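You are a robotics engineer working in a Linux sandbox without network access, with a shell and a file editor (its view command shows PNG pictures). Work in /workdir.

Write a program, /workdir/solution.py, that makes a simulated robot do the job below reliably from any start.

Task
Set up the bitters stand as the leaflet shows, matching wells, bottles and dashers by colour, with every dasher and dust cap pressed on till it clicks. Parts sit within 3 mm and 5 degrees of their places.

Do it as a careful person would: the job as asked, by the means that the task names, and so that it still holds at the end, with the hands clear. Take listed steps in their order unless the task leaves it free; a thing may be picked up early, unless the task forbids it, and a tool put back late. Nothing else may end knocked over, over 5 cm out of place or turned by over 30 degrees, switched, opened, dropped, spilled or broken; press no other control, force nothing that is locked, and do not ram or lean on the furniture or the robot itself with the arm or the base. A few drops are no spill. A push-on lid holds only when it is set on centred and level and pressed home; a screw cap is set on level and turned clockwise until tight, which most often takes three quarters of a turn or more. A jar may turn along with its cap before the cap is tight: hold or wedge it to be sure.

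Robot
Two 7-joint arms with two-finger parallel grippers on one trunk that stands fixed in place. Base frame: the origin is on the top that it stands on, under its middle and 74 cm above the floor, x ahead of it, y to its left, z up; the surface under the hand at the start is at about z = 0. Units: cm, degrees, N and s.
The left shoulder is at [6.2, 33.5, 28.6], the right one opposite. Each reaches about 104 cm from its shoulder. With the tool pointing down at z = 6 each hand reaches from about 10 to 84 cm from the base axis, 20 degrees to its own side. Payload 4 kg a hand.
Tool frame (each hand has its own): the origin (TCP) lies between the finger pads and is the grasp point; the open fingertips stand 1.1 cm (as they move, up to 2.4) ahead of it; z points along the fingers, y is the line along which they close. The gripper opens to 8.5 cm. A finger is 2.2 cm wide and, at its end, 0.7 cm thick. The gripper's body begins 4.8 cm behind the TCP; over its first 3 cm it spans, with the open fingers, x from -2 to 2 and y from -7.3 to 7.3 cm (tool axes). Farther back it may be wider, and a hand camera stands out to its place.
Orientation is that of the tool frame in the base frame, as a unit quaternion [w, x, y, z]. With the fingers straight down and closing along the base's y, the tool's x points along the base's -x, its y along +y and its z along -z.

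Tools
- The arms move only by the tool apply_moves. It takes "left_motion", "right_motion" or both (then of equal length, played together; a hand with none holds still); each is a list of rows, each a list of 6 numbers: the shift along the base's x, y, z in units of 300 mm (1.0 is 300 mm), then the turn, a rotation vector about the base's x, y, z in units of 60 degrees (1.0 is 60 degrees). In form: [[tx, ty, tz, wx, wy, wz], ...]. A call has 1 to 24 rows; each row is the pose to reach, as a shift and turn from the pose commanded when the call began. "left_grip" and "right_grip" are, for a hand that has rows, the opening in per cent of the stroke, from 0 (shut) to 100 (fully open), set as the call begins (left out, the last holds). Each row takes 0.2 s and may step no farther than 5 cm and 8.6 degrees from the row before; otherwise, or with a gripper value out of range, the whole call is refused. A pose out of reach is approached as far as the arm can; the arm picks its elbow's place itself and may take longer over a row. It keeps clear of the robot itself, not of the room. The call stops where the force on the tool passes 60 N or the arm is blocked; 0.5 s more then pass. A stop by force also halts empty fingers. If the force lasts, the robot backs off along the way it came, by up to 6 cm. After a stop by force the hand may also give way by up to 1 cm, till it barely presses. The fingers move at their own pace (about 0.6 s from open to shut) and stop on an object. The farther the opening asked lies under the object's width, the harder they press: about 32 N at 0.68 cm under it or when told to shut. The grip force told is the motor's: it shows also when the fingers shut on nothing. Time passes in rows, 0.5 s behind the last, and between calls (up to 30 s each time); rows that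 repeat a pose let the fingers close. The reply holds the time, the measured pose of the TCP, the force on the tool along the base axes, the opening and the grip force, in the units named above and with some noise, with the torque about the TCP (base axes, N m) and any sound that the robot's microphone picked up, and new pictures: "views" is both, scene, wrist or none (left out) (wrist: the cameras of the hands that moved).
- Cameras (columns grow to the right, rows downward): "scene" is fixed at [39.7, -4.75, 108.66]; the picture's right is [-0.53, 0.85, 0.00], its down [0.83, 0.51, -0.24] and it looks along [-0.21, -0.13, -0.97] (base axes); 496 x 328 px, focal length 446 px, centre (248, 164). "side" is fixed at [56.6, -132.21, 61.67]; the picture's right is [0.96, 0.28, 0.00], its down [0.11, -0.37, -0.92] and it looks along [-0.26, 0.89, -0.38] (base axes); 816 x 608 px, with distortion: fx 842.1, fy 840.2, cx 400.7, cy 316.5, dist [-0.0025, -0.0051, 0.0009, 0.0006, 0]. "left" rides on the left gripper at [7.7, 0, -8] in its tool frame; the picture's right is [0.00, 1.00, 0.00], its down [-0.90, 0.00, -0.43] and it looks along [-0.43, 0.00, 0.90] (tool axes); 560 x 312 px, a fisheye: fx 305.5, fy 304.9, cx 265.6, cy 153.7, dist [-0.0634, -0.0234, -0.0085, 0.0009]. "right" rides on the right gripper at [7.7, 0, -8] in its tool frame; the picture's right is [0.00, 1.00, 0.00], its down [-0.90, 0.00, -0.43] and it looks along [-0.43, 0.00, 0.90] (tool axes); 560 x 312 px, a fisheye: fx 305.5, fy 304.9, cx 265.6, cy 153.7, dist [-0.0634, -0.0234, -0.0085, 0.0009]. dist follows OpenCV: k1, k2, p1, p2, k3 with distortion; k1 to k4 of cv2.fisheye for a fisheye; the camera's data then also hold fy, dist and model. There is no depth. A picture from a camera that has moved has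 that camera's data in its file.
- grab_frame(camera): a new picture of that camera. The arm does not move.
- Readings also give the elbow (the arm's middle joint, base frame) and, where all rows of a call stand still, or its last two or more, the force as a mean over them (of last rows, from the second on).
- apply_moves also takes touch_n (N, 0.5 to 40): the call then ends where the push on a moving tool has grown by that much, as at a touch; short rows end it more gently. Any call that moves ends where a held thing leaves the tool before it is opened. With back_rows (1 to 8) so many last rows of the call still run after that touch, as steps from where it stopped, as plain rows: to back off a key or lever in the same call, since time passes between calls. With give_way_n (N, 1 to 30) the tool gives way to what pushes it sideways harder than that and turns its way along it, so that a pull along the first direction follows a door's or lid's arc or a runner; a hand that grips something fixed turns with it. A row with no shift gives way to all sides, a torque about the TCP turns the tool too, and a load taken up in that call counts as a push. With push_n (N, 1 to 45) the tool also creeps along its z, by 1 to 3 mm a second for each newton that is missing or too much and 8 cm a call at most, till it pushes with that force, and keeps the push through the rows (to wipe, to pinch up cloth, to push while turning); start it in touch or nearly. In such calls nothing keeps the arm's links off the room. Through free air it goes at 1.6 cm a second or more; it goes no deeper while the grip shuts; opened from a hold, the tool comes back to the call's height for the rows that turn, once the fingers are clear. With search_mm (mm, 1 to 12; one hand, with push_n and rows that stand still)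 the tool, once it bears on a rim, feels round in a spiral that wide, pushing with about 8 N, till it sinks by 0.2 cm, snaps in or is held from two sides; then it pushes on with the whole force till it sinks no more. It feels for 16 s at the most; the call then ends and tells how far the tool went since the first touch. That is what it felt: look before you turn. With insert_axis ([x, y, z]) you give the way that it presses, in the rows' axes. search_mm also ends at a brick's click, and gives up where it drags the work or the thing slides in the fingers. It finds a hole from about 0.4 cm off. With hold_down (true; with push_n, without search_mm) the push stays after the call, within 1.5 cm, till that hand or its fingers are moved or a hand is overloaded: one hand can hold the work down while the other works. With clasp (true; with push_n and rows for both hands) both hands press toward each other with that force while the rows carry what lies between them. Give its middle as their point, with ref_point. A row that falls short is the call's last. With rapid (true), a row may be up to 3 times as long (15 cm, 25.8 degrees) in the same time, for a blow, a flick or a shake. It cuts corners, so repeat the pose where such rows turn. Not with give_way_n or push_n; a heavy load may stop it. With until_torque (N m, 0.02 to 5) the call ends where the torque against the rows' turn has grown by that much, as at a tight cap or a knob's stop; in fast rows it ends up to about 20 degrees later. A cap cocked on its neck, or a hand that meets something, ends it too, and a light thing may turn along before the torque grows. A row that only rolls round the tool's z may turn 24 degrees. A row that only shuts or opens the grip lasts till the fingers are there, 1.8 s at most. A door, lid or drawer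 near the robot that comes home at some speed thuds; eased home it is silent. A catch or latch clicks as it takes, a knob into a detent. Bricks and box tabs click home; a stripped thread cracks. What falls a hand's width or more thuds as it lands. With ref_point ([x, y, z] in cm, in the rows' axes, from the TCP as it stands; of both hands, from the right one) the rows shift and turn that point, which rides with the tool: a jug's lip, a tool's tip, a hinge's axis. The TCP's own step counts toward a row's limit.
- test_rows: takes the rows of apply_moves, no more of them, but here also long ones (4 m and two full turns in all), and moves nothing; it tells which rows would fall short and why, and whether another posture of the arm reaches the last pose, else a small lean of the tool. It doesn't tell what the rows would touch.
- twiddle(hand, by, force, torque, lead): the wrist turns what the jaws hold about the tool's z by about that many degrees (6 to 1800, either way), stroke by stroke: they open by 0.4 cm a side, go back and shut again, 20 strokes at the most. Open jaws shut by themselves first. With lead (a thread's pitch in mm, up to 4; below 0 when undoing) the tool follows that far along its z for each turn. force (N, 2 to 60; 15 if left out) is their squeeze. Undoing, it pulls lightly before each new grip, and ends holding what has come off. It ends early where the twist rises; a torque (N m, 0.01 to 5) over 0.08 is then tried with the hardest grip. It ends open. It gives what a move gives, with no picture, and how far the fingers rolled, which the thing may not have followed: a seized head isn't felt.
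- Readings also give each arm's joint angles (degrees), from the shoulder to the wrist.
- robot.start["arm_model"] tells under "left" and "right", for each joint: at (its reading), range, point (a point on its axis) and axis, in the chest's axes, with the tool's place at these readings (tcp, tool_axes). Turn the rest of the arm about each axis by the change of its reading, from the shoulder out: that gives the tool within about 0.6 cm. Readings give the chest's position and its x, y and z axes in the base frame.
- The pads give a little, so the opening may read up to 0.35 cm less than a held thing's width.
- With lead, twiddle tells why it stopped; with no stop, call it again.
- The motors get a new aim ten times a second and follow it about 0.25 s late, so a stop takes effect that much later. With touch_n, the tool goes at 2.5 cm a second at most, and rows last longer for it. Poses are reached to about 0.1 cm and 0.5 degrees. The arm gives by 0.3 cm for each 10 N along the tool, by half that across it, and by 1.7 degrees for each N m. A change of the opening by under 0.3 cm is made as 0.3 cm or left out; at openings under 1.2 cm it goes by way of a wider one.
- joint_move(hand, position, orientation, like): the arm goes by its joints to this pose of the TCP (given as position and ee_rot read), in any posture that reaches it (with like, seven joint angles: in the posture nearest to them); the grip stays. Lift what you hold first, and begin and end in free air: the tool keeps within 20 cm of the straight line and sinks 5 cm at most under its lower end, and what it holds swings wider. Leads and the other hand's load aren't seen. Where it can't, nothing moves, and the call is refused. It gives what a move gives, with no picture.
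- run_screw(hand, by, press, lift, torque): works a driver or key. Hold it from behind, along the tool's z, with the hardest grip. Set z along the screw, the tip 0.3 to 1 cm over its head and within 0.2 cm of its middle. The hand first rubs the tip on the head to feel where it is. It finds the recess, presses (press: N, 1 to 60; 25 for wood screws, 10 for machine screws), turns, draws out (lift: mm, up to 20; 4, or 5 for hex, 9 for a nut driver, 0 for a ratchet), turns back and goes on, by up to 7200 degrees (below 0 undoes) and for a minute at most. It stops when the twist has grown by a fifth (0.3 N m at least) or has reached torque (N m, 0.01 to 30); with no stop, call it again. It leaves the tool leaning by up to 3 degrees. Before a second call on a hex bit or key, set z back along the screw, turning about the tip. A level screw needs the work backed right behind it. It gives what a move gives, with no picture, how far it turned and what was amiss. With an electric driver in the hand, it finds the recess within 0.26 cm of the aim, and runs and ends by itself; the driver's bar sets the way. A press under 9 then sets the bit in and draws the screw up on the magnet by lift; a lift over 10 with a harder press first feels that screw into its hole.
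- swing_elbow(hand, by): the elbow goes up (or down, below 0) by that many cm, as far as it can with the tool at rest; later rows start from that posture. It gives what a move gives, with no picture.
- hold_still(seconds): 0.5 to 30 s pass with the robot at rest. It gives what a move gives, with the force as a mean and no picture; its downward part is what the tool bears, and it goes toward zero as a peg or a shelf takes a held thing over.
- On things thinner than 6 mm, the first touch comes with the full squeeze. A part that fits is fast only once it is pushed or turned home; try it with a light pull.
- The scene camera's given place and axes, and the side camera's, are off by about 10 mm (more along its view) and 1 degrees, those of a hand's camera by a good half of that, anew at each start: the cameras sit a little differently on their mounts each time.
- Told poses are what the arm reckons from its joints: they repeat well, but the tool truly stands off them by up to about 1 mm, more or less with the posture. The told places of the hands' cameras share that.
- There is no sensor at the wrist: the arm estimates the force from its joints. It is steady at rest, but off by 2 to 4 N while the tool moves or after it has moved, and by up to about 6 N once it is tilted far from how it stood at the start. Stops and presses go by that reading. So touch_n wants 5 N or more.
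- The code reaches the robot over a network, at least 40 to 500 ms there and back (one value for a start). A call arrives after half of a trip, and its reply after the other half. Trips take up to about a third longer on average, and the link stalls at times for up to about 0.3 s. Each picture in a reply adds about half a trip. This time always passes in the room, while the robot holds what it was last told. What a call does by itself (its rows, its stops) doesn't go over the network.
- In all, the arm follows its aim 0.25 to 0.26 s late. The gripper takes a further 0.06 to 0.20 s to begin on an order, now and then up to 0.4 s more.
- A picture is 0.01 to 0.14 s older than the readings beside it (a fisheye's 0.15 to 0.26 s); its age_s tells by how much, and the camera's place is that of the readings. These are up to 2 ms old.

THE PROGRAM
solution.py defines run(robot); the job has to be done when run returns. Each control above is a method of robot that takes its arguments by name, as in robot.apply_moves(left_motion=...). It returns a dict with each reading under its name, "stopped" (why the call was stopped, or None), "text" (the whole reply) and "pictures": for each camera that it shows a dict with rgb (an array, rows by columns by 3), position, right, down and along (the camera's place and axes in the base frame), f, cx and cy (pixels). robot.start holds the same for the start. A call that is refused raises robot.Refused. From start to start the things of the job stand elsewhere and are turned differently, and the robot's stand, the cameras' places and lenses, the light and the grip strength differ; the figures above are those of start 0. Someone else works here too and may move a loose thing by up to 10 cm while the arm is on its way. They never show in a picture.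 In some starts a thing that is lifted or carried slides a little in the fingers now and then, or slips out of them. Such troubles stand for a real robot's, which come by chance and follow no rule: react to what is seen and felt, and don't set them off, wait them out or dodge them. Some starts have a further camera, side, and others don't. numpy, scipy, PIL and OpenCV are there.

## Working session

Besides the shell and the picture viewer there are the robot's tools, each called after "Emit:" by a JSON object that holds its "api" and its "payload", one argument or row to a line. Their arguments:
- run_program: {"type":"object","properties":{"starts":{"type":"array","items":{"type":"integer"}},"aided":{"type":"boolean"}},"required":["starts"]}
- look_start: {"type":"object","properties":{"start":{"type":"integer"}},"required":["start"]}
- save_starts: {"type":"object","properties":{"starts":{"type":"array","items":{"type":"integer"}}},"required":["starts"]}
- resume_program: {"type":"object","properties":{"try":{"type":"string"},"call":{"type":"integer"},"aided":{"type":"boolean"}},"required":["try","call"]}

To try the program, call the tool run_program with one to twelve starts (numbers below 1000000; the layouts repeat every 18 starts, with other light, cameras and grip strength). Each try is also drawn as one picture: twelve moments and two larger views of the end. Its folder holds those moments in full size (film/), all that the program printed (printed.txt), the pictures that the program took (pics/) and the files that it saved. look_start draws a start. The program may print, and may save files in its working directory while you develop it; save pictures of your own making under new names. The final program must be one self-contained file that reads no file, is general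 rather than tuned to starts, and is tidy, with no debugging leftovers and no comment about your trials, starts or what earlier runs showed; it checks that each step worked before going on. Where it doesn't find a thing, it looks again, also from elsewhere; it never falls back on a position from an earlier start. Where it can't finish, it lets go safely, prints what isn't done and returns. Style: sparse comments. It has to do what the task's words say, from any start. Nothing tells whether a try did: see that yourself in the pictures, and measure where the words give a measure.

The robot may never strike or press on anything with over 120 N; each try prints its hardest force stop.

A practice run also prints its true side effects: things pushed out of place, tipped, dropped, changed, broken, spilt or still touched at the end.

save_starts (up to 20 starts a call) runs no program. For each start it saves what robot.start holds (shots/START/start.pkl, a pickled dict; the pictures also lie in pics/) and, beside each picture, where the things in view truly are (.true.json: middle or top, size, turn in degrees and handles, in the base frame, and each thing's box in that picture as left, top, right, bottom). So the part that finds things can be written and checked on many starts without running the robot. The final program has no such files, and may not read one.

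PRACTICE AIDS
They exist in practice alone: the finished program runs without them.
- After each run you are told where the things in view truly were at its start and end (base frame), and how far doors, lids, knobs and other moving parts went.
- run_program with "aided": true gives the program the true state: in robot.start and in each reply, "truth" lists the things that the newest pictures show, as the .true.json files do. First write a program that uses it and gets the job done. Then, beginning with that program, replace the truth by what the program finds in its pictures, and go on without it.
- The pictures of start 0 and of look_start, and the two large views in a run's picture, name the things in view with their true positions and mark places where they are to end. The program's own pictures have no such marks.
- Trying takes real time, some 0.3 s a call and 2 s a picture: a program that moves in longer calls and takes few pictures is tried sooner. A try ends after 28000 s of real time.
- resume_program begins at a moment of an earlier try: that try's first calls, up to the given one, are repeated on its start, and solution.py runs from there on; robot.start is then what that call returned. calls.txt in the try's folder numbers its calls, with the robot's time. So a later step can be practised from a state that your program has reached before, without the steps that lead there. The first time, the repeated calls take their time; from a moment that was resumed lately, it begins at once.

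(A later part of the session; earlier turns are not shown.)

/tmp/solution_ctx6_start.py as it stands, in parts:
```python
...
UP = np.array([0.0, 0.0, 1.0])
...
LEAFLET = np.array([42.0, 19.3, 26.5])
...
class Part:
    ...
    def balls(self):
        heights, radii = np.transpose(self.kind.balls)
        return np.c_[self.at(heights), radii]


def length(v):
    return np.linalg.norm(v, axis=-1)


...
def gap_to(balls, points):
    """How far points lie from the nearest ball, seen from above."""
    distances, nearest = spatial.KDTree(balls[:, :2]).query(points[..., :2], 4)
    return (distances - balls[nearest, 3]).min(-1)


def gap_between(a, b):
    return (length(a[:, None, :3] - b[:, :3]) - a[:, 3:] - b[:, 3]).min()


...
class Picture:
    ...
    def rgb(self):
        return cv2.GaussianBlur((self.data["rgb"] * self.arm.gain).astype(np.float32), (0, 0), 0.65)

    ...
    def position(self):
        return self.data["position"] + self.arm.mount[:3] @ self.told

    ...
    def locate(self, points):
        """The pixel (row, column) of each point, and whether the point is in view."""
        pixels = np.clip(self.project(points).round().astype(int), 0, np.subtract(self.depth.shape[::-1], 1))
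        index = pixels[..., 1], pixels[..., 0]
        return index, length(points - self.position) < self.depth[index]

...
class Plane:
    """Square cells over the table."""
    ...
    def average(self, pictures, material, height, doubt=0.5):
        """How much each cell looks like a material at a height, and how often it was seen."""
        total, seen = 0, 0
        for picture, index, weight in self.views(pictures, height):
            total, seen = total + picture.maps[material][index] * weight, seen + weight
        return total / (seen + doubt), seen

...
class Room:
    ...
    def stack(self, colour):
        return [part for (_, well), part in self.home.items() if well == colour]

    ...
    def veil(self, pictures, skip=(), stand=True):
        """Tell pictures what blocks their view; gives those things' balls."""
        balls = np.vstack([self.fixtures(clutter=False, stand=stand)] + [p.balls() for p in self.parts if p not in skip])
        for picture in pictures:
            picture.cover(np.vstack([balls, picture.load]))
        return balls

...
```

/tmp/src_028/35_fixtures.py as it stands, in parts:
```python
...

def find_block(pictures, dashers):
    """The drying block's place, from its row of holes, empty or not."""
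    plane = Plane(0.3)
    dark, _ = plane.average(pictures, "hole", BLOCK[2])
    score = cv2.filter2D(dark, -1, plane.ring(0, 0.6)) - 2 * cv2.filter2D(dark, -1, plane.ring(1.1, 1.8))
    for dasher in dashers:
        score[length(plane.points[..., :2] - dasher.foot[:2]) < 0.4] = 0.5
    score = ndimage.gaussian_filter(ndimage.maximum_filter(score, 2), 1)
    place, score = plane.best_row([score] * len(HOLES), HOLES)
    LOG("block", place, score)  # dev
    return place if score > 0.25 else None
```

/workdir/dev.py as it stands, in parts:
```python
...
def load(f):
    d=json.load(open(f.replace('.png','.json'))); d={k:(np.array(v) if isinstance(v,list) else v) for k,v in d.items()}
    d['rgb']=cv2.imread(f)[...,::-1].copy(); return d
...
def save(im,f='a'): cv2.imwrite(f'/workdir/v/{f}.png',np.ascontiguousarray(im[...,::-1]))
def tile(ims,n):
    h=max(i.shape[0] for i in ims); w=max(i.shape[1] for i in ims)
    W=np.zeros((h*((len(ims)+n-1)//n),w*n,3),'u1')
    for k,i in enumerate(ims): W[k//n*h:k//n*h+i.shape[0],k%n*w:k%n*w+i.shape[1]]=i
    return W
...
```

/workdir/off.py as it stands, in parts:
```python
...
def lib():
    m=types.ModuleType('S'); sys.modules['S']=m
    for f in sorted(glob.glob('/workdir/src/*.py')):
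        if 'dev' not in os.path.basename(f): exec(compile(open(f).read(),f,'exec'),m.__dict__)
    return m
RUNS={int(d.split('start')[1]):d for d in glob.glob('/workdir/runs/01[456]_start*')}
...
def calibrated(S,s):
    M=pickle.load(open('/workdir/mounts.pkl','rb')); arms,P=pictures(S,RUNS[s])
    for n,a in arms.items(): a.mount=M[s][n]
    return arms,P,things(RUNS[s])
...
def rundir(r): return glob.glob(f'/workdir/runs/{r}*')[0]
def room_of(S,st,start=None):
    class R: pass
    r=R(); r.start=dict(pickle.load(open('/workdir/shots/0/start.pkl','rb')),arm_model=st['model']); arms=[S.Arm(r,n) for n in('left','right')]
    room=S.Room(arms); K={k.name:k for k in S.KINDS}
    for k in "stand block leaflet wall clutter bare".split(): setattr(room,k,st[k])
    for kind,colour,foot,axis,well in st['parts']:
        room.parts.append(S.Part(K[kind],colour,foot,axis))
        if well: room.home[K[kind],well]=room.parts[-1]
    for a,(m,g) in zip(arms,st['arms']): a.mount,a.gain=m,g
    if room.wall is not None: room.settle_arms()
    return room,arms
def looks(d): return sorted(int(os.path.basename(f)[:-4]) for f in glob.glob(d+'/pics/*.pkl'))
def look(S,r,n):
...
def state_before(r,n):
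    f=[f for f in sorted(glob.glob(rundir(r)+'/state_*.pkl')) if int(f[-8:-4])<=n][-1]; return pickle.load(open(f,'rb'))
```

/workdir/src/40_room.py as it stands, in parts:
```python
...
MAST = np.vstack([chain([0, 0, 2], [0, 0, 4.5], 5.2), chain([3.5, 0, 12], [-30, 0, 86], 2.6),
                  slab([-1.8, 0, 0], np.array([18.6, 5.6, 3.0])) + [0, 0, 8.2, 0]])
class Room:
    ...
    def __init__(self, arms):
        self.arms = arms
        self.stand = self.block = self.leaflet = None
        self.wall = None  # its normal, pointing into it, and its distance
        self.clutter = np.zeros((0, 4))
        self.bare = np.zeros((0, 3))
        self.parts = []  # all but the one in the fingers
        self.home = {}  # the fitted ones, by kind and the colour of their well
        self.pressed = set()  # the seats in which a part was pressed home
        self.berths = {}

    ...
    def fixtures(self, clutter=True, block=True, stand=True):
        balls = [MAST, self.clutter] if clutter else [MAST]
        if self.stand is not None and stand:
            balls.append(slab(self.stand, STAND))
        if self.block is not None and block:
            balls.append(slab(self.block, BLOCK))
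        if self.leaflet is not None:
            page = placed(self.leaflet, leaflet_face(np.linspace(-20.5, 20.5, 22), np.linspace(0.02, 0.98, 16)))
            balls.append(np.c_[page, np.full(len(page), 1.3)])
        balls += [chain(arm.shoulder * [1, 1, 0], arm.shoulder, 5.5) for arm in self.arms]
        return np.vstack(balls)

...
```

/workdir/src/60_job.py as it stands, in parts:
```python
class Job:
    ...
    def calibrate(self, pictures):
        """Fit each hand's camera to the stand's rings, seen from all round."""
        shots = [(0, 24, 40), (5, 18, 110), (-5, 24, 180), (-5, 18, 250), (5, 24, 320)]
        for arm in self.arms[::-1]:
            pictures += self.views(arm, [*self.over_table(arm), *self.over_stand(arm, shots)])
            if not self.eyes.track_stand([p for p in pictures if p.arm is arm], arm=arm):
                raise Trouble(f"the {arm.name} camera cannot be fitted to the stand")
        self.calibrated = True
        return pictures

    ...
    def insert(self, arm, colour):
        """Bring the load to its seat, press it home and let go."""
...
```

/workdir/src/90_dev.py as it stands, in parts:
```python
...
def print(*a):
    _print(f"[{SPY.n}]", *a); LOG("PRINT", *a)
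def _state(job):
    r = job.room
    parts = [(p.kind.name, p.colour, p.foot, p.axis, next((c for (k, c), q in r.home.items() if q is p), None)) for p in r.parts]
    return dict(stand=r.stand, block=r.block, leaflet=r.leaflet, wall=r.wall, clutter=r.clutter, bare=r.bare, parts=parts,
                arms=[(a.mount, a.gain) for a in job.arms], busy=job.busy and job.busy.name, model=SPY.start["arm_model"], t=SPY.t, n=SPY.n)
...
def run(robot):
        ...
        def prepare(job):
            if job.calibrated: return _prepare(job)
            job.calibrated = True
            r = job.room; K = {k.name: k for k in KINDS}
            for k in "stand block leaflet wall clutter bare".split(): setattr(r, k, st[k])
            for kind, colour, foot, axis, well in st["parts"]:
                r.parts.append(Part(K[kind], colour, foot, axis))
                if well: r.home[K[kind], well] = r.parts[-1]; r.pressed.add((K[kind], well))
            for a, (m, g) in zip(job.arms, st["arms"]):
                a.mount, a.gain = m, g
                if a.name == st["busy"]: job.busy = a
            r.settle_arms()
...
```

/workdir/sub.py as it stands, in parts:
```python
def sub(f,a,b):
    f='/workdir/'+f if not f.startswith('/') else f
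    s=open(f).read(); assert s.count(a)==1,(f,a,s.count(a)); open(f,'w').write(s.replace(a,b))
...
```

View /workdir/runs/029_start41/film.png

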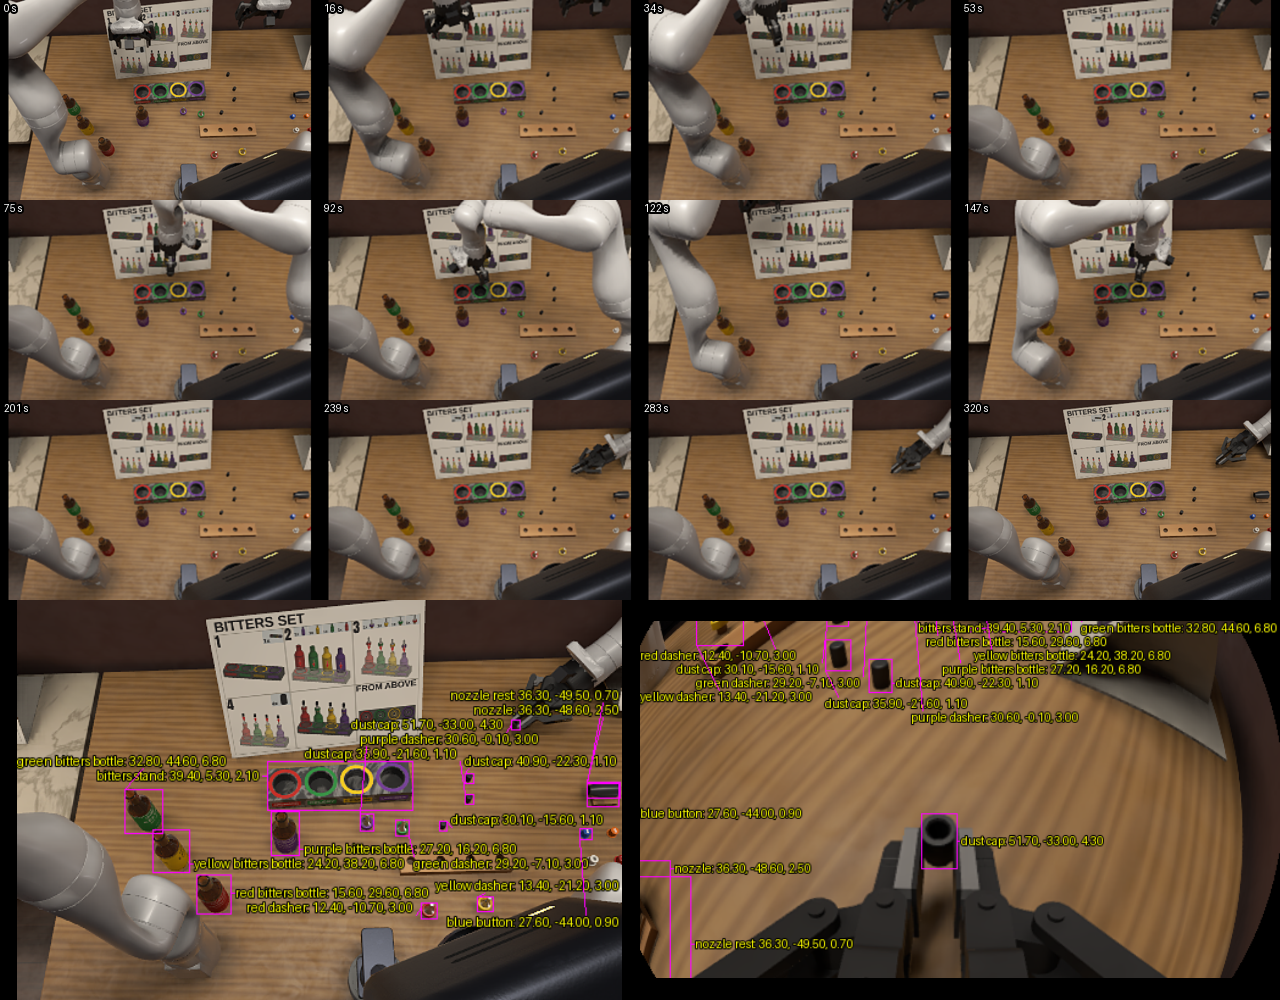

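```bash
cd /workdir && ls shots | tr '\n' ' '; ls shots/5/pics; cat > /tmp/c1.py <<'E'
from off import *
import json
for s in range(18):
    T={}
    for f in glob.glob(f'/workdir/shots/{s}/pics/*.true.json'):
        for t in json.load(open(f))['things']: T[(t['name'],tuple(t['centre']))]=t
    print(s,[(t['name'],[round(x) for x in t['centre']],[round(x) for x in t['size']],round(t['yaw'])) for t in T.values() if not any(w in t['name'] for w in('bottle','dasher','dust cap'))])
E
./py /tmp/c1.py
```

```text
0 1 10 11 12 13 14 15 16 17 2 3 4 5 6 7 8 9 000_left.json
000_left.png
000_left.true.json
000_right.json
000_right.png
000_right.true.json
000_scene.json
000_scene.png
000_scene.true.json
000_side.json
000_side.png
000_side.true.json
0 [('bitters stand', [28, -4, 2], [30, 7, 4], -44), ('leaflet', [42, 8, 13], [42, 19, 26], -42), ('white button', [54, -51, 1], [2, 2, 2], -45), ('blue button', [58, -47, 1], [2, 2, 2], -45)]
1 [('bitters stand', [36, 4, 2], [30, 7, 4], -88), ('leaflet', [58, 14, 13], [42, 19, 26], -83), ('nozzle', [36, -49, 2], [3, 3, 5], 172), ('nozzle rest', [36, -50, 1], [5, 5, 1], -90)]
2 [('bitters stand', [40, -2, 2], [30, 7, 4], 90), ('leaflet', [59, -6, 13], [42, 19, 26], -85), ('nozzle', [36, -59, 2], [3, 3, 5], 172), ('nozzle rest', [36, -60, 1], [5, 5, 1], -90)]
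3 [('bitters stand', [32, -3, 2], [30, 7, 4], -88), ('leaflet', [58, 3, 13], [42, 19, 26], -95), ('drying block', [22, -27, 1], [22, 5, 2], -90), ('nozzle', [36, -59, 2], [3, 3, 5], 172)]
4 [('bitters stand', [42, 1, 2], [30, 7, 4], 93), ('nozzle', [36, -49, 2], [3, 3, 5], 172), ('leaflet', [59, 4, 13], [42, 19, 26], -92), ('nozzle rest', [36, -50, 1], [5, 5, 1], -90)]
5 [('bitters stand', [39, 5, 2], [30, 7, 4], -88), ('leaflet', [59, 8, 13], [42, 19, 26], -85), ('drying block', [22, -17, 1], [22, 5, 2], -90), ('nozzle', [36, -49, 2], [3, 3, 5], 172)]
6 [('bitters stand', [37, 10, 2], [30, 7, 4], -89), ('leaflet', [54, 6, 13], [42, 19, 26], -86), ('drying block', [22, -12, 1], [22, 5, 2], -90), ('nozzle', [36, -44, 2], [3, 3, 5], 172)]
7 [('bitters stand', [32, -3, 2], [30, 7, 4], -94), ('leaflet', [50, 15, 13], [42, 19, 26], -91), ('drying block', [22, -17, 1], [22, 5, 2], -90), ('nozzle', [36, -49, 2], [3, 3, 5], 172)]
8 [('bitters stand', [36, -9, 2], [30, 7, 4], -102), ('leaflet', [61, -8, 13], [42, 19, 26], -92), ('drying block', [24, -30, 1], [22, 5, 2], -91), ('nozzle', [36, -59, 2], [3, 3, 5], 172)]
9 [('bitters stand', [42, 12, 2], [30, 7, 4], 85), ('leaflet', [60, 14, 13], [42, 19, 26], -89), ('drying block', [22, -12, 1], [22, 5, 2], -90)]
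10 [('bitters stand', [41, 7, 2], [30, 7, 4], -8), ('leaflet', [42, 28, 13], [42, 19, 26], 11), ('drying block', [47, -5, 1], [22, 5, 2], -2)]
11 [('bitters stand', [34, -10, 2], [30, 7, 4], -98), ('leaflet', [56, 0, 13], [42, 19, 26], -92), ('nozzle', [31, -59, 2], [3, 3, 5], 172), ('nozzle rest', [31, -60, 1], [5, 5, 1], -90)]
12 [('bitters stand', [36, -16, 2], [30, 7, 4], -84), ('leaflet', [56, -20, 13], [42, 19, 26], -90), ('drying block', [18, -32, 1], [22, 5, 2], -94), ('blue button', [28, -64, 1], [2, 2, 2], -90)]
13 [('bitters stand', [41, 4, 2], [30, 7, 4], -92), ('leaflet', [61, 3, 13], [42, 19, 26], -93), ('nozzle', [36, -49, 2], [3, 3, 5], 172), ('nozzle rest', [36, -50, 1], [5, 5, 1], -90)]
14 [('bitters stand', [32, 12, 2], [30, 7, 4], 89), ('leaflet', [49, 16, 13], [42, 19, 26], -85), ('drying block', [15, -12, 1], [22, 5, 2], -96), ('nozzle', [31, -44, 2], [3, 3, 5], 172)]
15 [('bitters stand', [38, -6, 2], [30, 7, 4], -71), ('nozzle', [36, -59, 2], [3, 3, 5], 172), ('nozzle rest', [36, -60, 1], [5, 5, 1], -90), ('leaflet', [61, -10, 13], [42, 19, 26], -87)]
16 [('bitters stand', [37, 3, 2], [30, 7, 4], -74), ('leaflet', [59, 0, 13], [42, 19, 26], -90), ('nozzle', [36, -49, 2], [3, 3, 5], 172), ('nozzle rest', [36, -50, 1], [5, 5, 1], -90)]
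17 [('bitters stand', [47, 5, 2], [30, 7, 4], 4), ('leaflet', [46, 28, 13], [42, 19, 26], 0), ('drying block', [60, -10, 1], [22, 5, 2], 7)]
```

```bash
cd /workdir && cat > /tmp/c2.py <<'E'
from off import *
S=lib()
ims=[]
for s in sorted(RUNS,key=lambda s:s%18):
    arms,P,T=calibrated(S,s)
    pl=S.Plane(0.75,(-25,110),(-105,105))
    tot=0;W=0
    for p in P:
        idx,seen=p.locate(pl.points)
        steep=p.position[2]/S.length(pl.points-p.position)
        w=seen*steep**6
        tot=tot+p.rgb[idx]*w[...,None]; W=W+w
    im=np.clip(tot/(W[...,None]+1e-9)*1.15,0,255).astype('u1')[::-1,::-1].copy()
    def px(x,y): return int((105-y)/.75),int((110-x)/.75)
    for x in range(0,101,20):
        for y in range(-100,101,20): cv2.circle(im,px(x,y),1,(0,255,255),-1)
    cv2.putText(im,str(s%18),(3,15),0,.6,(255,255,0),2)
    ims.append(im)
save(tile(ims,4))
E
./py /tmp/c2.py
```

```text
(no output)
```

View /workdir/v/a.png

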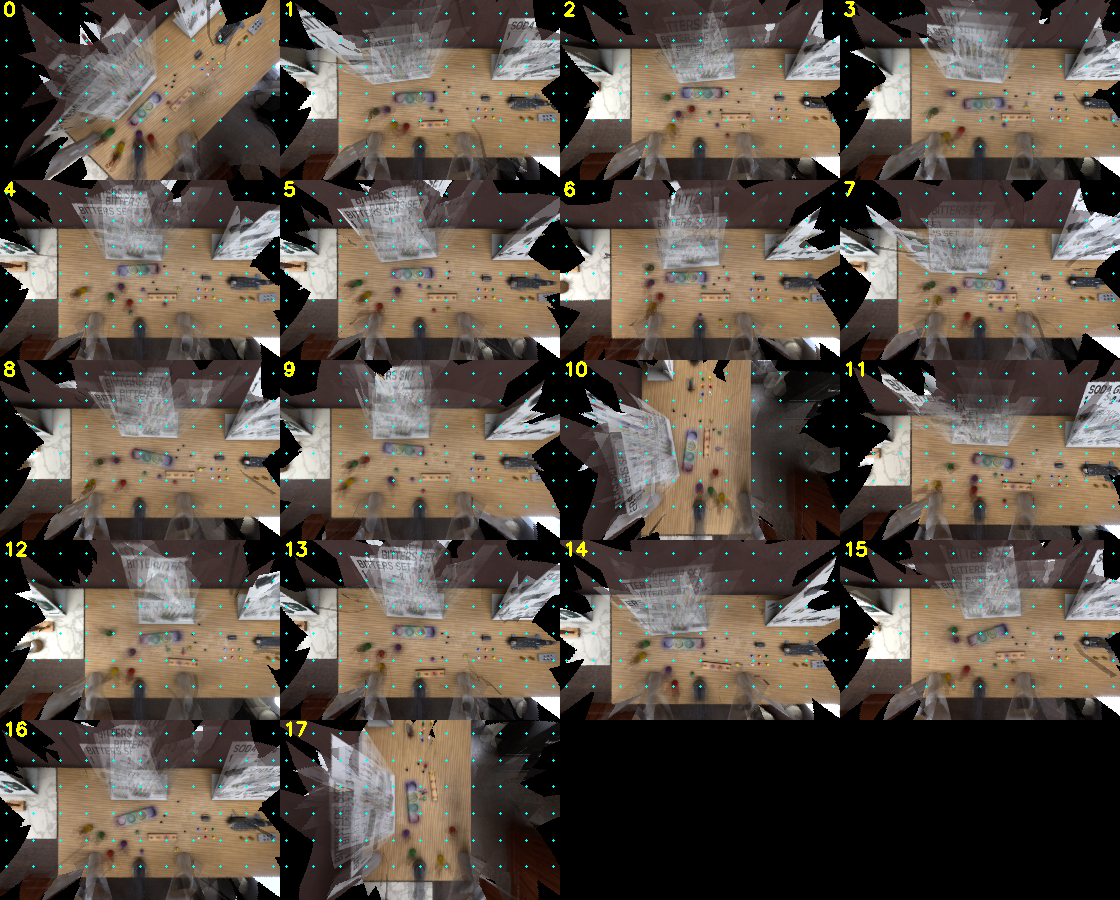

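```bash
cd /workdir && grep -H "leant" runs/02[4-9]*/log.txt | grep -v 029_start41 | cut -c1-170 | head; echo; grep -H "set down" runs/02[4-9]*/log.txt | cut -c1-120; grep -H "Setback" runs/029*/log.txt | grep -v start41 | cut -c1-150; for s in 44 48; do echo == $s; grep -v "check\|   \|fit_stand" runs/029_start$s/log.txt | tail -32 | cut -c1-150; done
```

```text
runs/028_start44/log.txt:[315 495s] apply_moves the right wrist leant on something, up to 13 N
runs/028_start44/log.txt:[316 498s] apply_moves the right wrist leant on something, up to 6 N
runs/029_start37/log.txt:[155 260s] apply_moves the right forearm leant on something, up to 6 N
runs/029_start39/log.txt:[135 264s] apply_moves the right wrist leant on something, up to 11 N
runs/029_start39/log.txt:[138 267s] apply_moves the right wrist leant on something, up to 12 N
runs/029_start39/log.txt:[139 270s] apply_moves the right wrist leant on something, up to 5 N
runs/029_start44/log.txt:[188 334s] apply_moves the right wrist leant on something, up to 10 N
runs/029_start44/log.txt:[191 336s] apply_moves the right wrist leant on something, up to 13 N
runs/029_start44/log.txt:[192 339s] apply_moves the right wrist leant on something, up to 6 N

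runs/028_start43/log.txt:[331 523s] set down 0.017359439298292756 -0.3
runs/028_start43/log.txt:[424 644s] set down 0.08183237581117764 -0.4
runs/028_start43/log.txt:[482 754s] set down 0.04309298550862595 -2.0
runs/028_start43/log.txt:[502 778s] set down 0.007836607013218533 -0.6
runs/028_start43/log.txt:[523 804s] set down -0.03240742456171475 -0.5
runs/028_start43/log.txt:[549 848s] set down 0.18581696515449542 0.6
runs/028_start43/log.txt:[572 878s] set down -0.06592053690215494 -3.5
runs/028_start43/log.txt:[599 927s] set down 0.07002182503429921 -0.1
runs/028_start43/log.txt:[626 975s] set down -0.009674881647503408 -3.5
runs/028_start43/log.txt:[647 1001s] set down -0.005210527515844721 0.3
runs/028_start43/log.txt:[674 1046s] set down 0.004783020113657166 -0.3
runs/028_start43/log.txt:[782 1219s] set down -0.008167180512769878 -1.2
runs/028_start43/log.txt:[807 1264s] set down -0.017044483282605327 -1.9
runs/028_start43/log.txt:[829 1293s] set down 0.01388617934748515 -2.3
runs/028_start43/log.txt:[851 1322s] set down -0.043274810592971225 -1.9
runs/028_start43/log.txt:[876 1360s] set down -0.37662006833520634 0.0
runs/028_start44/log.txt:[316 498s] set down 0.20097248983685256 0.4
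runs/028_start46/log.txt:[339 528s] set down 0.01412355254899822 0.7
runs/028_start48/log.txt:[300 481s] set down 0.07896550064171137 -1.4
runs/028_start48/log.txt:[363 588s] set down 0.008527405153772705 2.6
runs/028_start48/log.txt:[415 676s] set down -0.3159426882331 -0.7
runs/028_start48/log.txt:[445 735s] set down 0.020746244696685068 -0.2
runs/028_start53/log.txt:[379 586s] set down 0.014773499884212171 -0.3
runs/028_start53/log.txt:[403 624s] set down 0.055952163795093934 1.6
runs/028_start53/log.txt:[438 679s] set down 0.021370399165496767 3.3
runs/028_start53/log.txt:[497 768s] set down 0.1440798643599046 2.3
runs/029_start36/log.txt:[142 258s] set down 0.7348680097183968 -3.0
runs/029_start36/log.txt:[167 300s] set down 0.20790363002004186 -1.5
runs/029_start37/log.txt:[138 235s] set down 0.6643097449601159 2.8
runs/029_start37/log.txt:[161 269s] set down 0.15864391759841645 2.5
runs/029_start39/log.txt:[139 270s] set down 0.6130954978052257 1.6
runs/029_start39/log.txt:[161 306s] set down 0.11767943597363573 2.4
runs/029_start40/log.txt:[130 253s] set down 0.6343479056116235 -0.8
runs/029_start40/log.txt:[156 300s] set down 0.11793044215794923 -0.5
runs/029_start41/log.txt:[139 244s] set down 0.6211864669046627 1.2
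runs/029_start44/log.txt:[192 339s] set down 0.631590468817327 -0.3
runs/029_start44/log.txt:[214 370s] set down 0.0994881192818764 1.3
runs/029_start48/log.txt:[138 237s] set down 0.7975184700470102 0.0
runs/029_start48/log.txt:[219 377s] set down 1.4553458375747979 -0.9
runs/029_start48/log.txt:[246 429s] set down -0.3055384895692641 -0.9
runs/029_start53/log.txt:[154 244s] set down 0.7259873177338059 1.0
runs/029_start53/log.txt:[180 288s] set down 0.05445271486414649 1.8
runs/029_start44/log.txt:[127 214s] PRINT Setback: the fingers did not close on the black dust cap.
runs/029_start48/log.txt:[153 258s] PRINT Setback: the fingers did not close on the black dust cap.
== 44
[190 334s] load [-0.03  0.02  0.02] 0.0 0.94 1.33
[191 336s] apply_moves the right wrist leant on something, up to 13 N
[192 339s] apply_moves the right wrist leant on something, up to 6 N
[192 339s] set down 0.631590468817327 -0.3
[204 355s] track black dust cap [-0.07  0.03  0.05] 0.9 0.89
[205 356s] grip 1.22 33.4 [-0.7  -0.08  2.87]
[211 364s] load [-0.07  0.02 -0.04] 0.0 0.93 1.22
[214 370s] set down 0.0994881192818764 1.3
[222 380s] track black dust cap [ 0.29 -0.47  0.  ] 0.87 0.39
[226 386s] track black dust cap [-0.26  0.29 -0.08] 0.59 0.9
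[226 386s] SAMPLE
[233 393s] track black dust cap [-0.01  0.06 -0.01] 0.79 0.8
[237 398s] track black dust cap [-0.02 -0.16  0.02] 0.86 0.8
[237 398s] SAMPLE
[245 409s] track black dust cap [-0.07  0.43 -0.01] 0.77 0.98
[249 414s] SAMPLE
[256 421s] track black dust cap [-0.01  0.08 -0.  ] 0.88 0.37
[260 426s] track black dust cap [ 0.09 -0.2  -0.06] 0.57 0.9
[260 426s] SAMPLE
[265 437s] PRINT Not done: the bottle for the red well.
[265 437s] PRINT Not done: the bottle for the green well.
[265 437s] PRINT Not done: the bottle for the yellow well.
[265 437s] PRINT Not done: the bottle for the purple well.
[265 437s] PRINT Not done: the dasher for the red well.
[265 437s] PRINT Not done: the dasher for the green well.
[265 437s] PRINT Not done: the dasher for the yellow well.
[265 437s] PRINT Not done: the dasher for the purple well.
[265 437s] PRINT Not done: the dust cap for the red well.
[265 437s] PRINT Not done: the dust cap for the green well.
[265 437s] PRINT Not done: the dust cap for the yellow well.
[265 437s] PRINT Not done: the dust cap for the purple well.
[265 437s] PRINT end: home 0, sim 437s real 454s cpu 71s
== 48
[209 362s] grip 1.32 27.6 [0.45 0.03 1.34]
[217 374s] load [0.03 0.04 0.02] 0.0 0.21 1.32
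[219 377s] set down 1.4553458375747979 -0.9
[232 404s] track black dust cap [-0.12  0.4  -0.  ] 0.68 0.66
[235 408s] track black dust cap [-0.02  0.03  0.02] 0.66 0.41
[236 410s] grip 1.32 28.3 [0.28 0.02 3.07]
[243 421s] load [0.3  0.01 0.31] 0.0 0.67 1.32
[246 429s] set down -0.3055384895692641 -0.9
[255 440s] track black dust cap [0.14 0.02 0.  ] 0.88 0.68
[259 445s] SAMPLE
[266 451s] track black dust cap [ 0.34 -0.08  0.  ] 0.9 0.98
[270 457s] track black dust cap [-0.04  0.01  0.03] 0.73 0.32
[270 457s] SAMPLE
[277 464s] track black dust cap [ 0.22 -0.09 -0.01] 0.78 0.93
[281 469s] track black dust cap [-0.14  0.04  0.06] 0.67 0.39
[281 469s] SAMPLE
[287 476s] track black dust cap [-0.54 -0.12 -0.01] 0.85 0.49
[291 482s] track black dust cap [0. 0. 0.] 0.18 0.0
[291 482s] SAMPLE
[297 499s] PRINT Not done: the bottle for the red well.
[297 499s] PRINT Not done: the bottle for the green well.
[297 499s] PRINT Not done: the bottle for the yellow well.
[297 499s] PRINT Not done: the bottle for the purple well.
[297 499s] PRINT Not done: the dasher for the red well.
[297 499s] PRINT Not done: the dasher for the green well.
[297 499s] PRINT Not done: the dasher for the yellow well.
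[297 499s] PRINT Not done: the dasher for the purple well.
[297 499s] PRINT Not done: the dust cap for the red well.
[297 499s] PRINT Not done: the dust cap for the green well.
[297 499s] PRINT Not done: the dust cap for the yellow well.
[297 499s] PRINT Not done: the dust cap for the purple well.
[297 499s] PRINT end: home 0, sim 499s real 492s cpu 70s
```

```bash
cd /workdir && cat lg.py /tmp/b3.py; ./py lg.py 029_start44 115 128 | cut -c1-150;  ./py lg.py 029_start48 140 154 | cut -c1-150; ./py lg.py 029_start48 200 220 | cut -c1-150
```

```text
import sys,re,glob
d=glob.glob(f'/workdir/runs/{sys.argv[1]}*')[0]; a,b=(int(x) for x in sys.argv[2:4]) if len(sys.argv)>3 else (0,99999); pat=sys.argv[4] if len(sys.argv)>4 else ''
for l in open(d+'/log.txt'):
    m=re.match(r'\[(\d+) (\d+)s\] (.*)',l)
    if m and a<=int(m[1])<=b and (pat and re.search(pat,m[3]) or not pat and not m[3].startswith('  ')): print(m[1],re.sub(r' +',' ',m[3])[:140])
from off import *
import sys
S=lib()
def draw(p,part,col,im,k,c):
    for pts,_,m in S.outlines(part,p.position):
        uv=(p.project(pts)-c)*k
        cv2.polylines(im,[(uv*8).round().astype(np.int32)],False,col,1,cv2.LINE_AA,3)
ims=[]
for r,n in [(a.split(':')[0],int(a.split(':')[1])) for a in sys.argv[1:]]:
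    p,room=look(S,r,n); p.cover(np.zeros((0,4)))
    arm=p.arm
    part=arm.carried() if arm.load else min(room.parts,key=lambda q:S.length(q.at(q.kind.hold)-p.tcp))
    k=2 if part.kind is S.BOTTLE else 4; c=p.project(part.at(9) if k==2 else part.centre)-240/k
    A=np.array([[k,0,-k*c[0]],[0,k,-k*c[1]]]); im=cv2.warpAffine(np.clip(p.rgb*1.3,0,255).astype('u1'),A,(480,480),flags=cv2.INTER_CUBIC)
    draw(p,part,(0,255,255),im,k,c)
    if arm.load:
        print(n,S.fit_part([p],part,[.08,.08,.08],arm.axes[:,1],1.0)[1])
        e=S.Eyes(None,room); e.check_load(p); draw(p,arm.carried(),(255,80,80),im,k,c)
    ims.append(im)
save(tile(ims,3))
121 pick black dust cap right [ 45.3 -33.8 2.8 90. -30. ] 3.5 6.8
122 track black dust cap [ 0.02 -0.01 -0.01] 0.84 0.98
125 track black dust cap [ 0. 0.01 -0.01] 0.29 0.49
126 grip 0.0 27.1 [-0.34 0.01 1.06]
127 PRINT Setback: the fingers did not close on the black dust cap.
141 now [ 41.73 -63.02 0.64] [ 0.26 0.97 -0. ]
141 shift black dust cap [ 42. -62. 0.] None
146 pick black dust cap right [ 42.3 -61. 2.8 255. -30. ] 3.5 6.8
147 track black dust cap [ 0.73 0.45 -0. ] 0.89 0.98
151 track black dust cap [ 0.02 -0.02 -0.02] 0.34 0.51
152 grip 0.0 21.3 [-0.68 0.02 2.97]
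153 PRINT Setback: the fingers did not close on the black dust cap.
203 pick black dust cap right [ 41.3 -67.2 2.7 225. 45. ] 3.5 6.3
204 track black dust cap [ 0.13 0.03 -0. ] 0.86 0.46
207 track black dust cap [-0.12 0.01 -0.05] 0.89 0.31
209 grip 1.32 27.6 [0.45 0.03 1.34]
217 load [0.03 0.04 0.02] 0.0 0.21 1.32
219 set down 1.4553458375747979 -0.9
```

```bash
cd /workdir && ./py /tmp/b3.py 029_start44:122 029_start44:125 029_start48:147 029_start48:151 029_start48:207 029_start48:217
```

```text
217 0.3888888888888889
```

View /workdir/v/a.png

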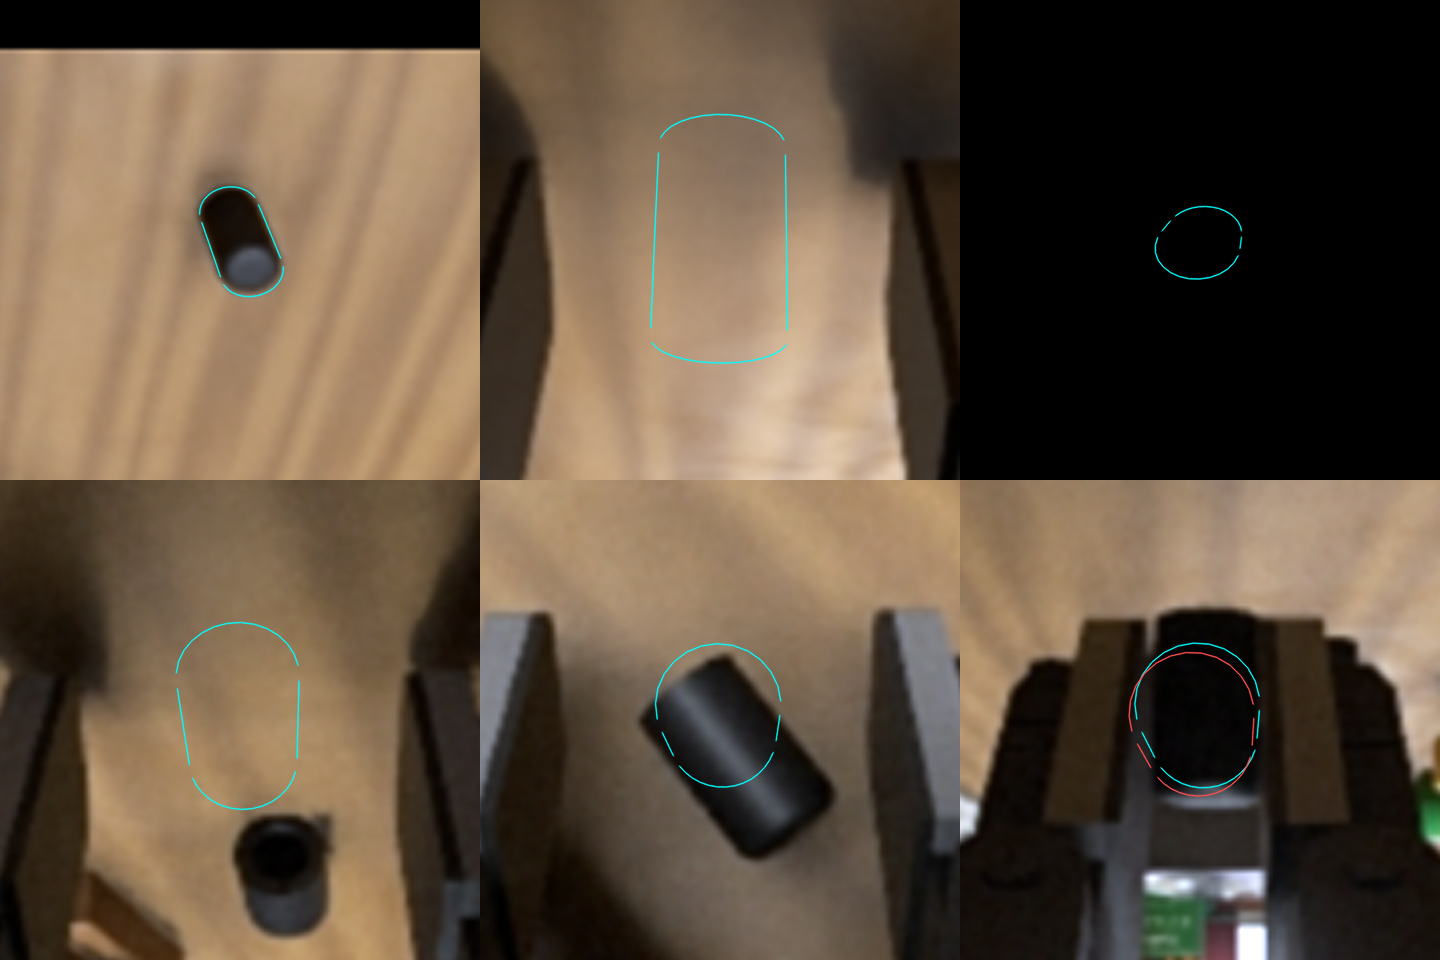

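```bash
cd /workdir
cat > /tmp/c3.py <<'E'
from off import *
from scipy import ndimage
S=lib()
def survey(r):
    d=rundir(r); n0=int(sorted(glob.glob(d+'/state_*.pkl'))[0][-8:-4]); st=state_before(r,n0)
    P=[look(S,r,n)[0] for n in looks(d) if n<=n0]
    for p in P: p.arm.mount,p.arm.gain=st['arms'][p.arm.name=='right']
    room,arms=room_of(S,st); return P,room
if __name__=='__main__':
  ims=[]
  for s in (36,38,41,44,46,48,50,53):
    P,room=survey(f'028_start{s}'); balls=room.veil(P)
    pl=S.Plane(1.0,(-10,100),(-100,100))
    wood,seen=pl.average(P,'wood',0,0.1); paper,_=pl.average(P,'paper',0,0.1)
    im=(np.stack([wood,paper,np.minimum(seen,1)*0.6],-1)*255).astype('u1')[::-1,::-1]
    im=cv2.resize(im,None,fx=3,fy=3,interpolation=cv2.INTER_NEAREST); cv2.putText(im,f'{s%18} {len(P)}',(3,15),0,.6,(255,255,0),2)
    ims.append(im)
  save(tile(ims,2))
E
./py /tmp/c3.py
```

```text
(no output)
```

View /workdir/v/a.png

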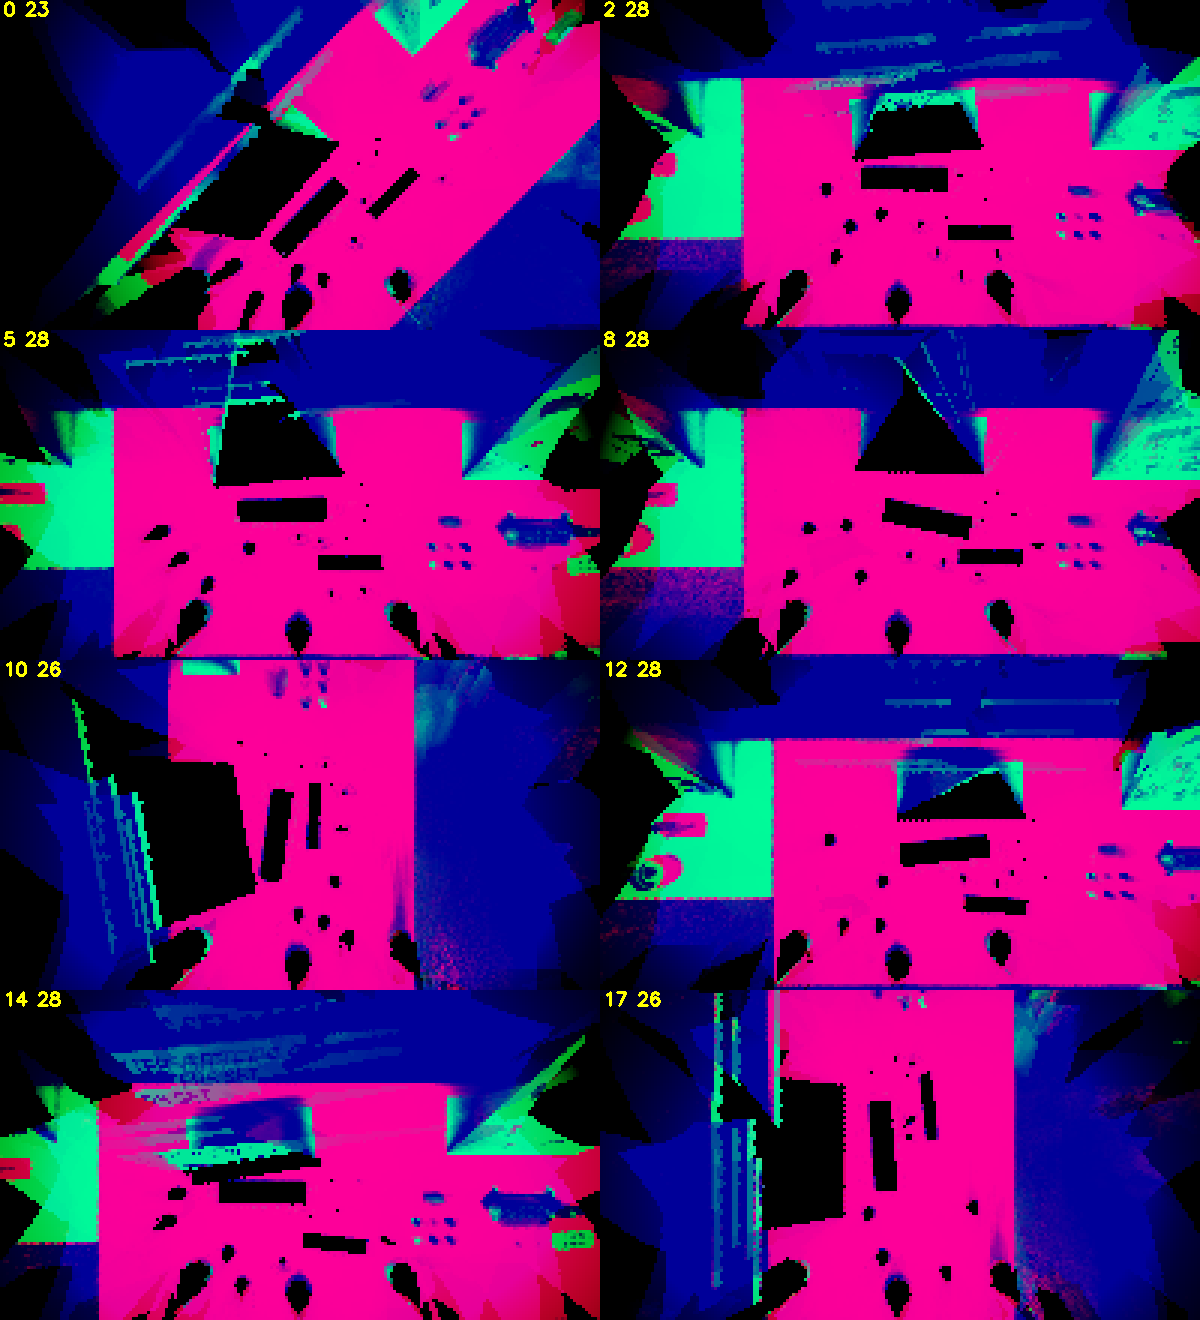

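```bash
cd /workdir && cat sub.py && cat > /tmp/e1.py <<'E'
from sub import *
sub('src/35_fixtures.py','''def find_block(pictures, dashers):''','''def find_tall_things(pictures, balls):
    """Balls round large white things, such as other leaflets, up to where the table shows behind them."""
    plane, heights = Plane(2.5, (15, 105), (-95, 95)), np.arange(1, LEAFLET[2] + 1, 2.5)
    solid = np.array([plane.average(pictures, "wood", z, 0.1)[0] < 0.5 for z in heights])
    near = ndimage.distance_transform_edt(solid[0]) < 7
    solid[0] &= gap_to(balls, plane.points) > 5
    white = ndimage.binary_opening(solid[0] & (plane.average(pictures, "paper", 0, 0.1)[0] > 0.5))
    solid[0] = ndimage.binary_dilation(white, iterations=5, mask=solid[0])
    solid = np.logical_and.accumulate(solid)
    shell = solid & near & ~ndimage.binary_erosion(solid)
    points = (plane.points + np.multiply.outer(heights, UP)[:, None, None])[shell]
    return np.c_[points, np.full(len(points), 2.4)]


def find_block(pictures, dashers):''')
sub('src/40_room.py','''        self.clutter = np.zeros((0, 4))
''','''        self.clutter = self.tall = np.zeros((0, 4))
''')
sub('src/40_room.py','''[MAST, self.clutter] if clutter''','''[MAST, self.clutter, self.tall] if clutter''')
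sub('src/60_job.py','''        self.calibrated = True
        return pictures''','''        self.room.tall = find_tall_things(pictures, self.room.veil(pictures))
        self.calibrated = True
        return pictures''')
sub('src/90_dev.py','clutter=r.clutter,','clutter=r.clutter, tall=r.tall,')
sub('src/90_dev.py','''wall clutter bare".split(): setattr(r, k, st[k])''','''wall clutter bare tall".split(): setattr(r, k, st.get(k, r.tall))''')
sub('off.py','''wall clutter bare".split(): setattr(room,k,st[k])''','''wall clutter bare tall".split(): setattr(room,k,st.get(k,room.tall))''')
E
./py /tmp/e1.py; cat > /tmp/c4.py <<'E'
import sys; sys.path.insert(0,'/tmp')
from c3 import *
ims=[]
for s in (36,38,40,41,43,44,46,48,50,53):
    P,room=survey(f'028_start{s}'); parts=room.parts; room.parts=[]; room.block=None
    t=time.time(); B=S.find_tall_things(P,room.veil(P)); print(s,len(B),round(time.time()-t,2),min(S.gap_between(B,p.balls()) for p in parts) if len(B) else 0)
    pl=S.Plane(1.0,(-10,105),(-100,100))
    wood,seen=pl.average(P,'wood',0,0.1)
    im=(np.stack([wood,wood,np.minimum(seen,1)],-1)*110).astype('u1')[::-1,::-1]
    im=cv2.resize(im,None,fx=2,fy=2,interpolation=cv2.INTER_NEAREST); cv2.putText(im,f'{s%18}',(3,15),0,.6,(255,255,0),2)
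    for b in B[np.argsort(B[:,2])]: cv2.circle(im,(int((99.5-b[1])*2),int((104.5-b[0])*2)),2,(int(b[2]*9.5),255-int(b[2]*9.5),0),-1)
    ims.append(im)
save(tile(ims,3))
E
./py /tmp/c4.py
```

```text
def sub(f,a,b):
    f='/workdir/'+f if not f.startswith('/') else f
    s=open(f).read(); assert s.count(a)==1,(f,a,s.count(a)); open(f,'w').write(s.replace(a,b))
def between(f,a,b,new):
    f='/workdir/'+f if not f.startswith('/') else f
    s=open(f).read(); i=s.index(a); j=s.index(b,i) if b else len(s); open(f,'w').write(s[:i]+new+s[j:])
36 559 1.54 28.294727116121052
38 2616 1.17 23.851236494231703
40 2075 1.08 15.762354909206122
41 1863 1.21 12.841009547709323
43 2438 1.03 22.42248600984575
44 2337 1.1 12.489995785430555
46 0 1.24 0
48 2402 1.02 15.002308063883062
50 1572 1.51 20.574142998280227
53 0 1.11 0
```

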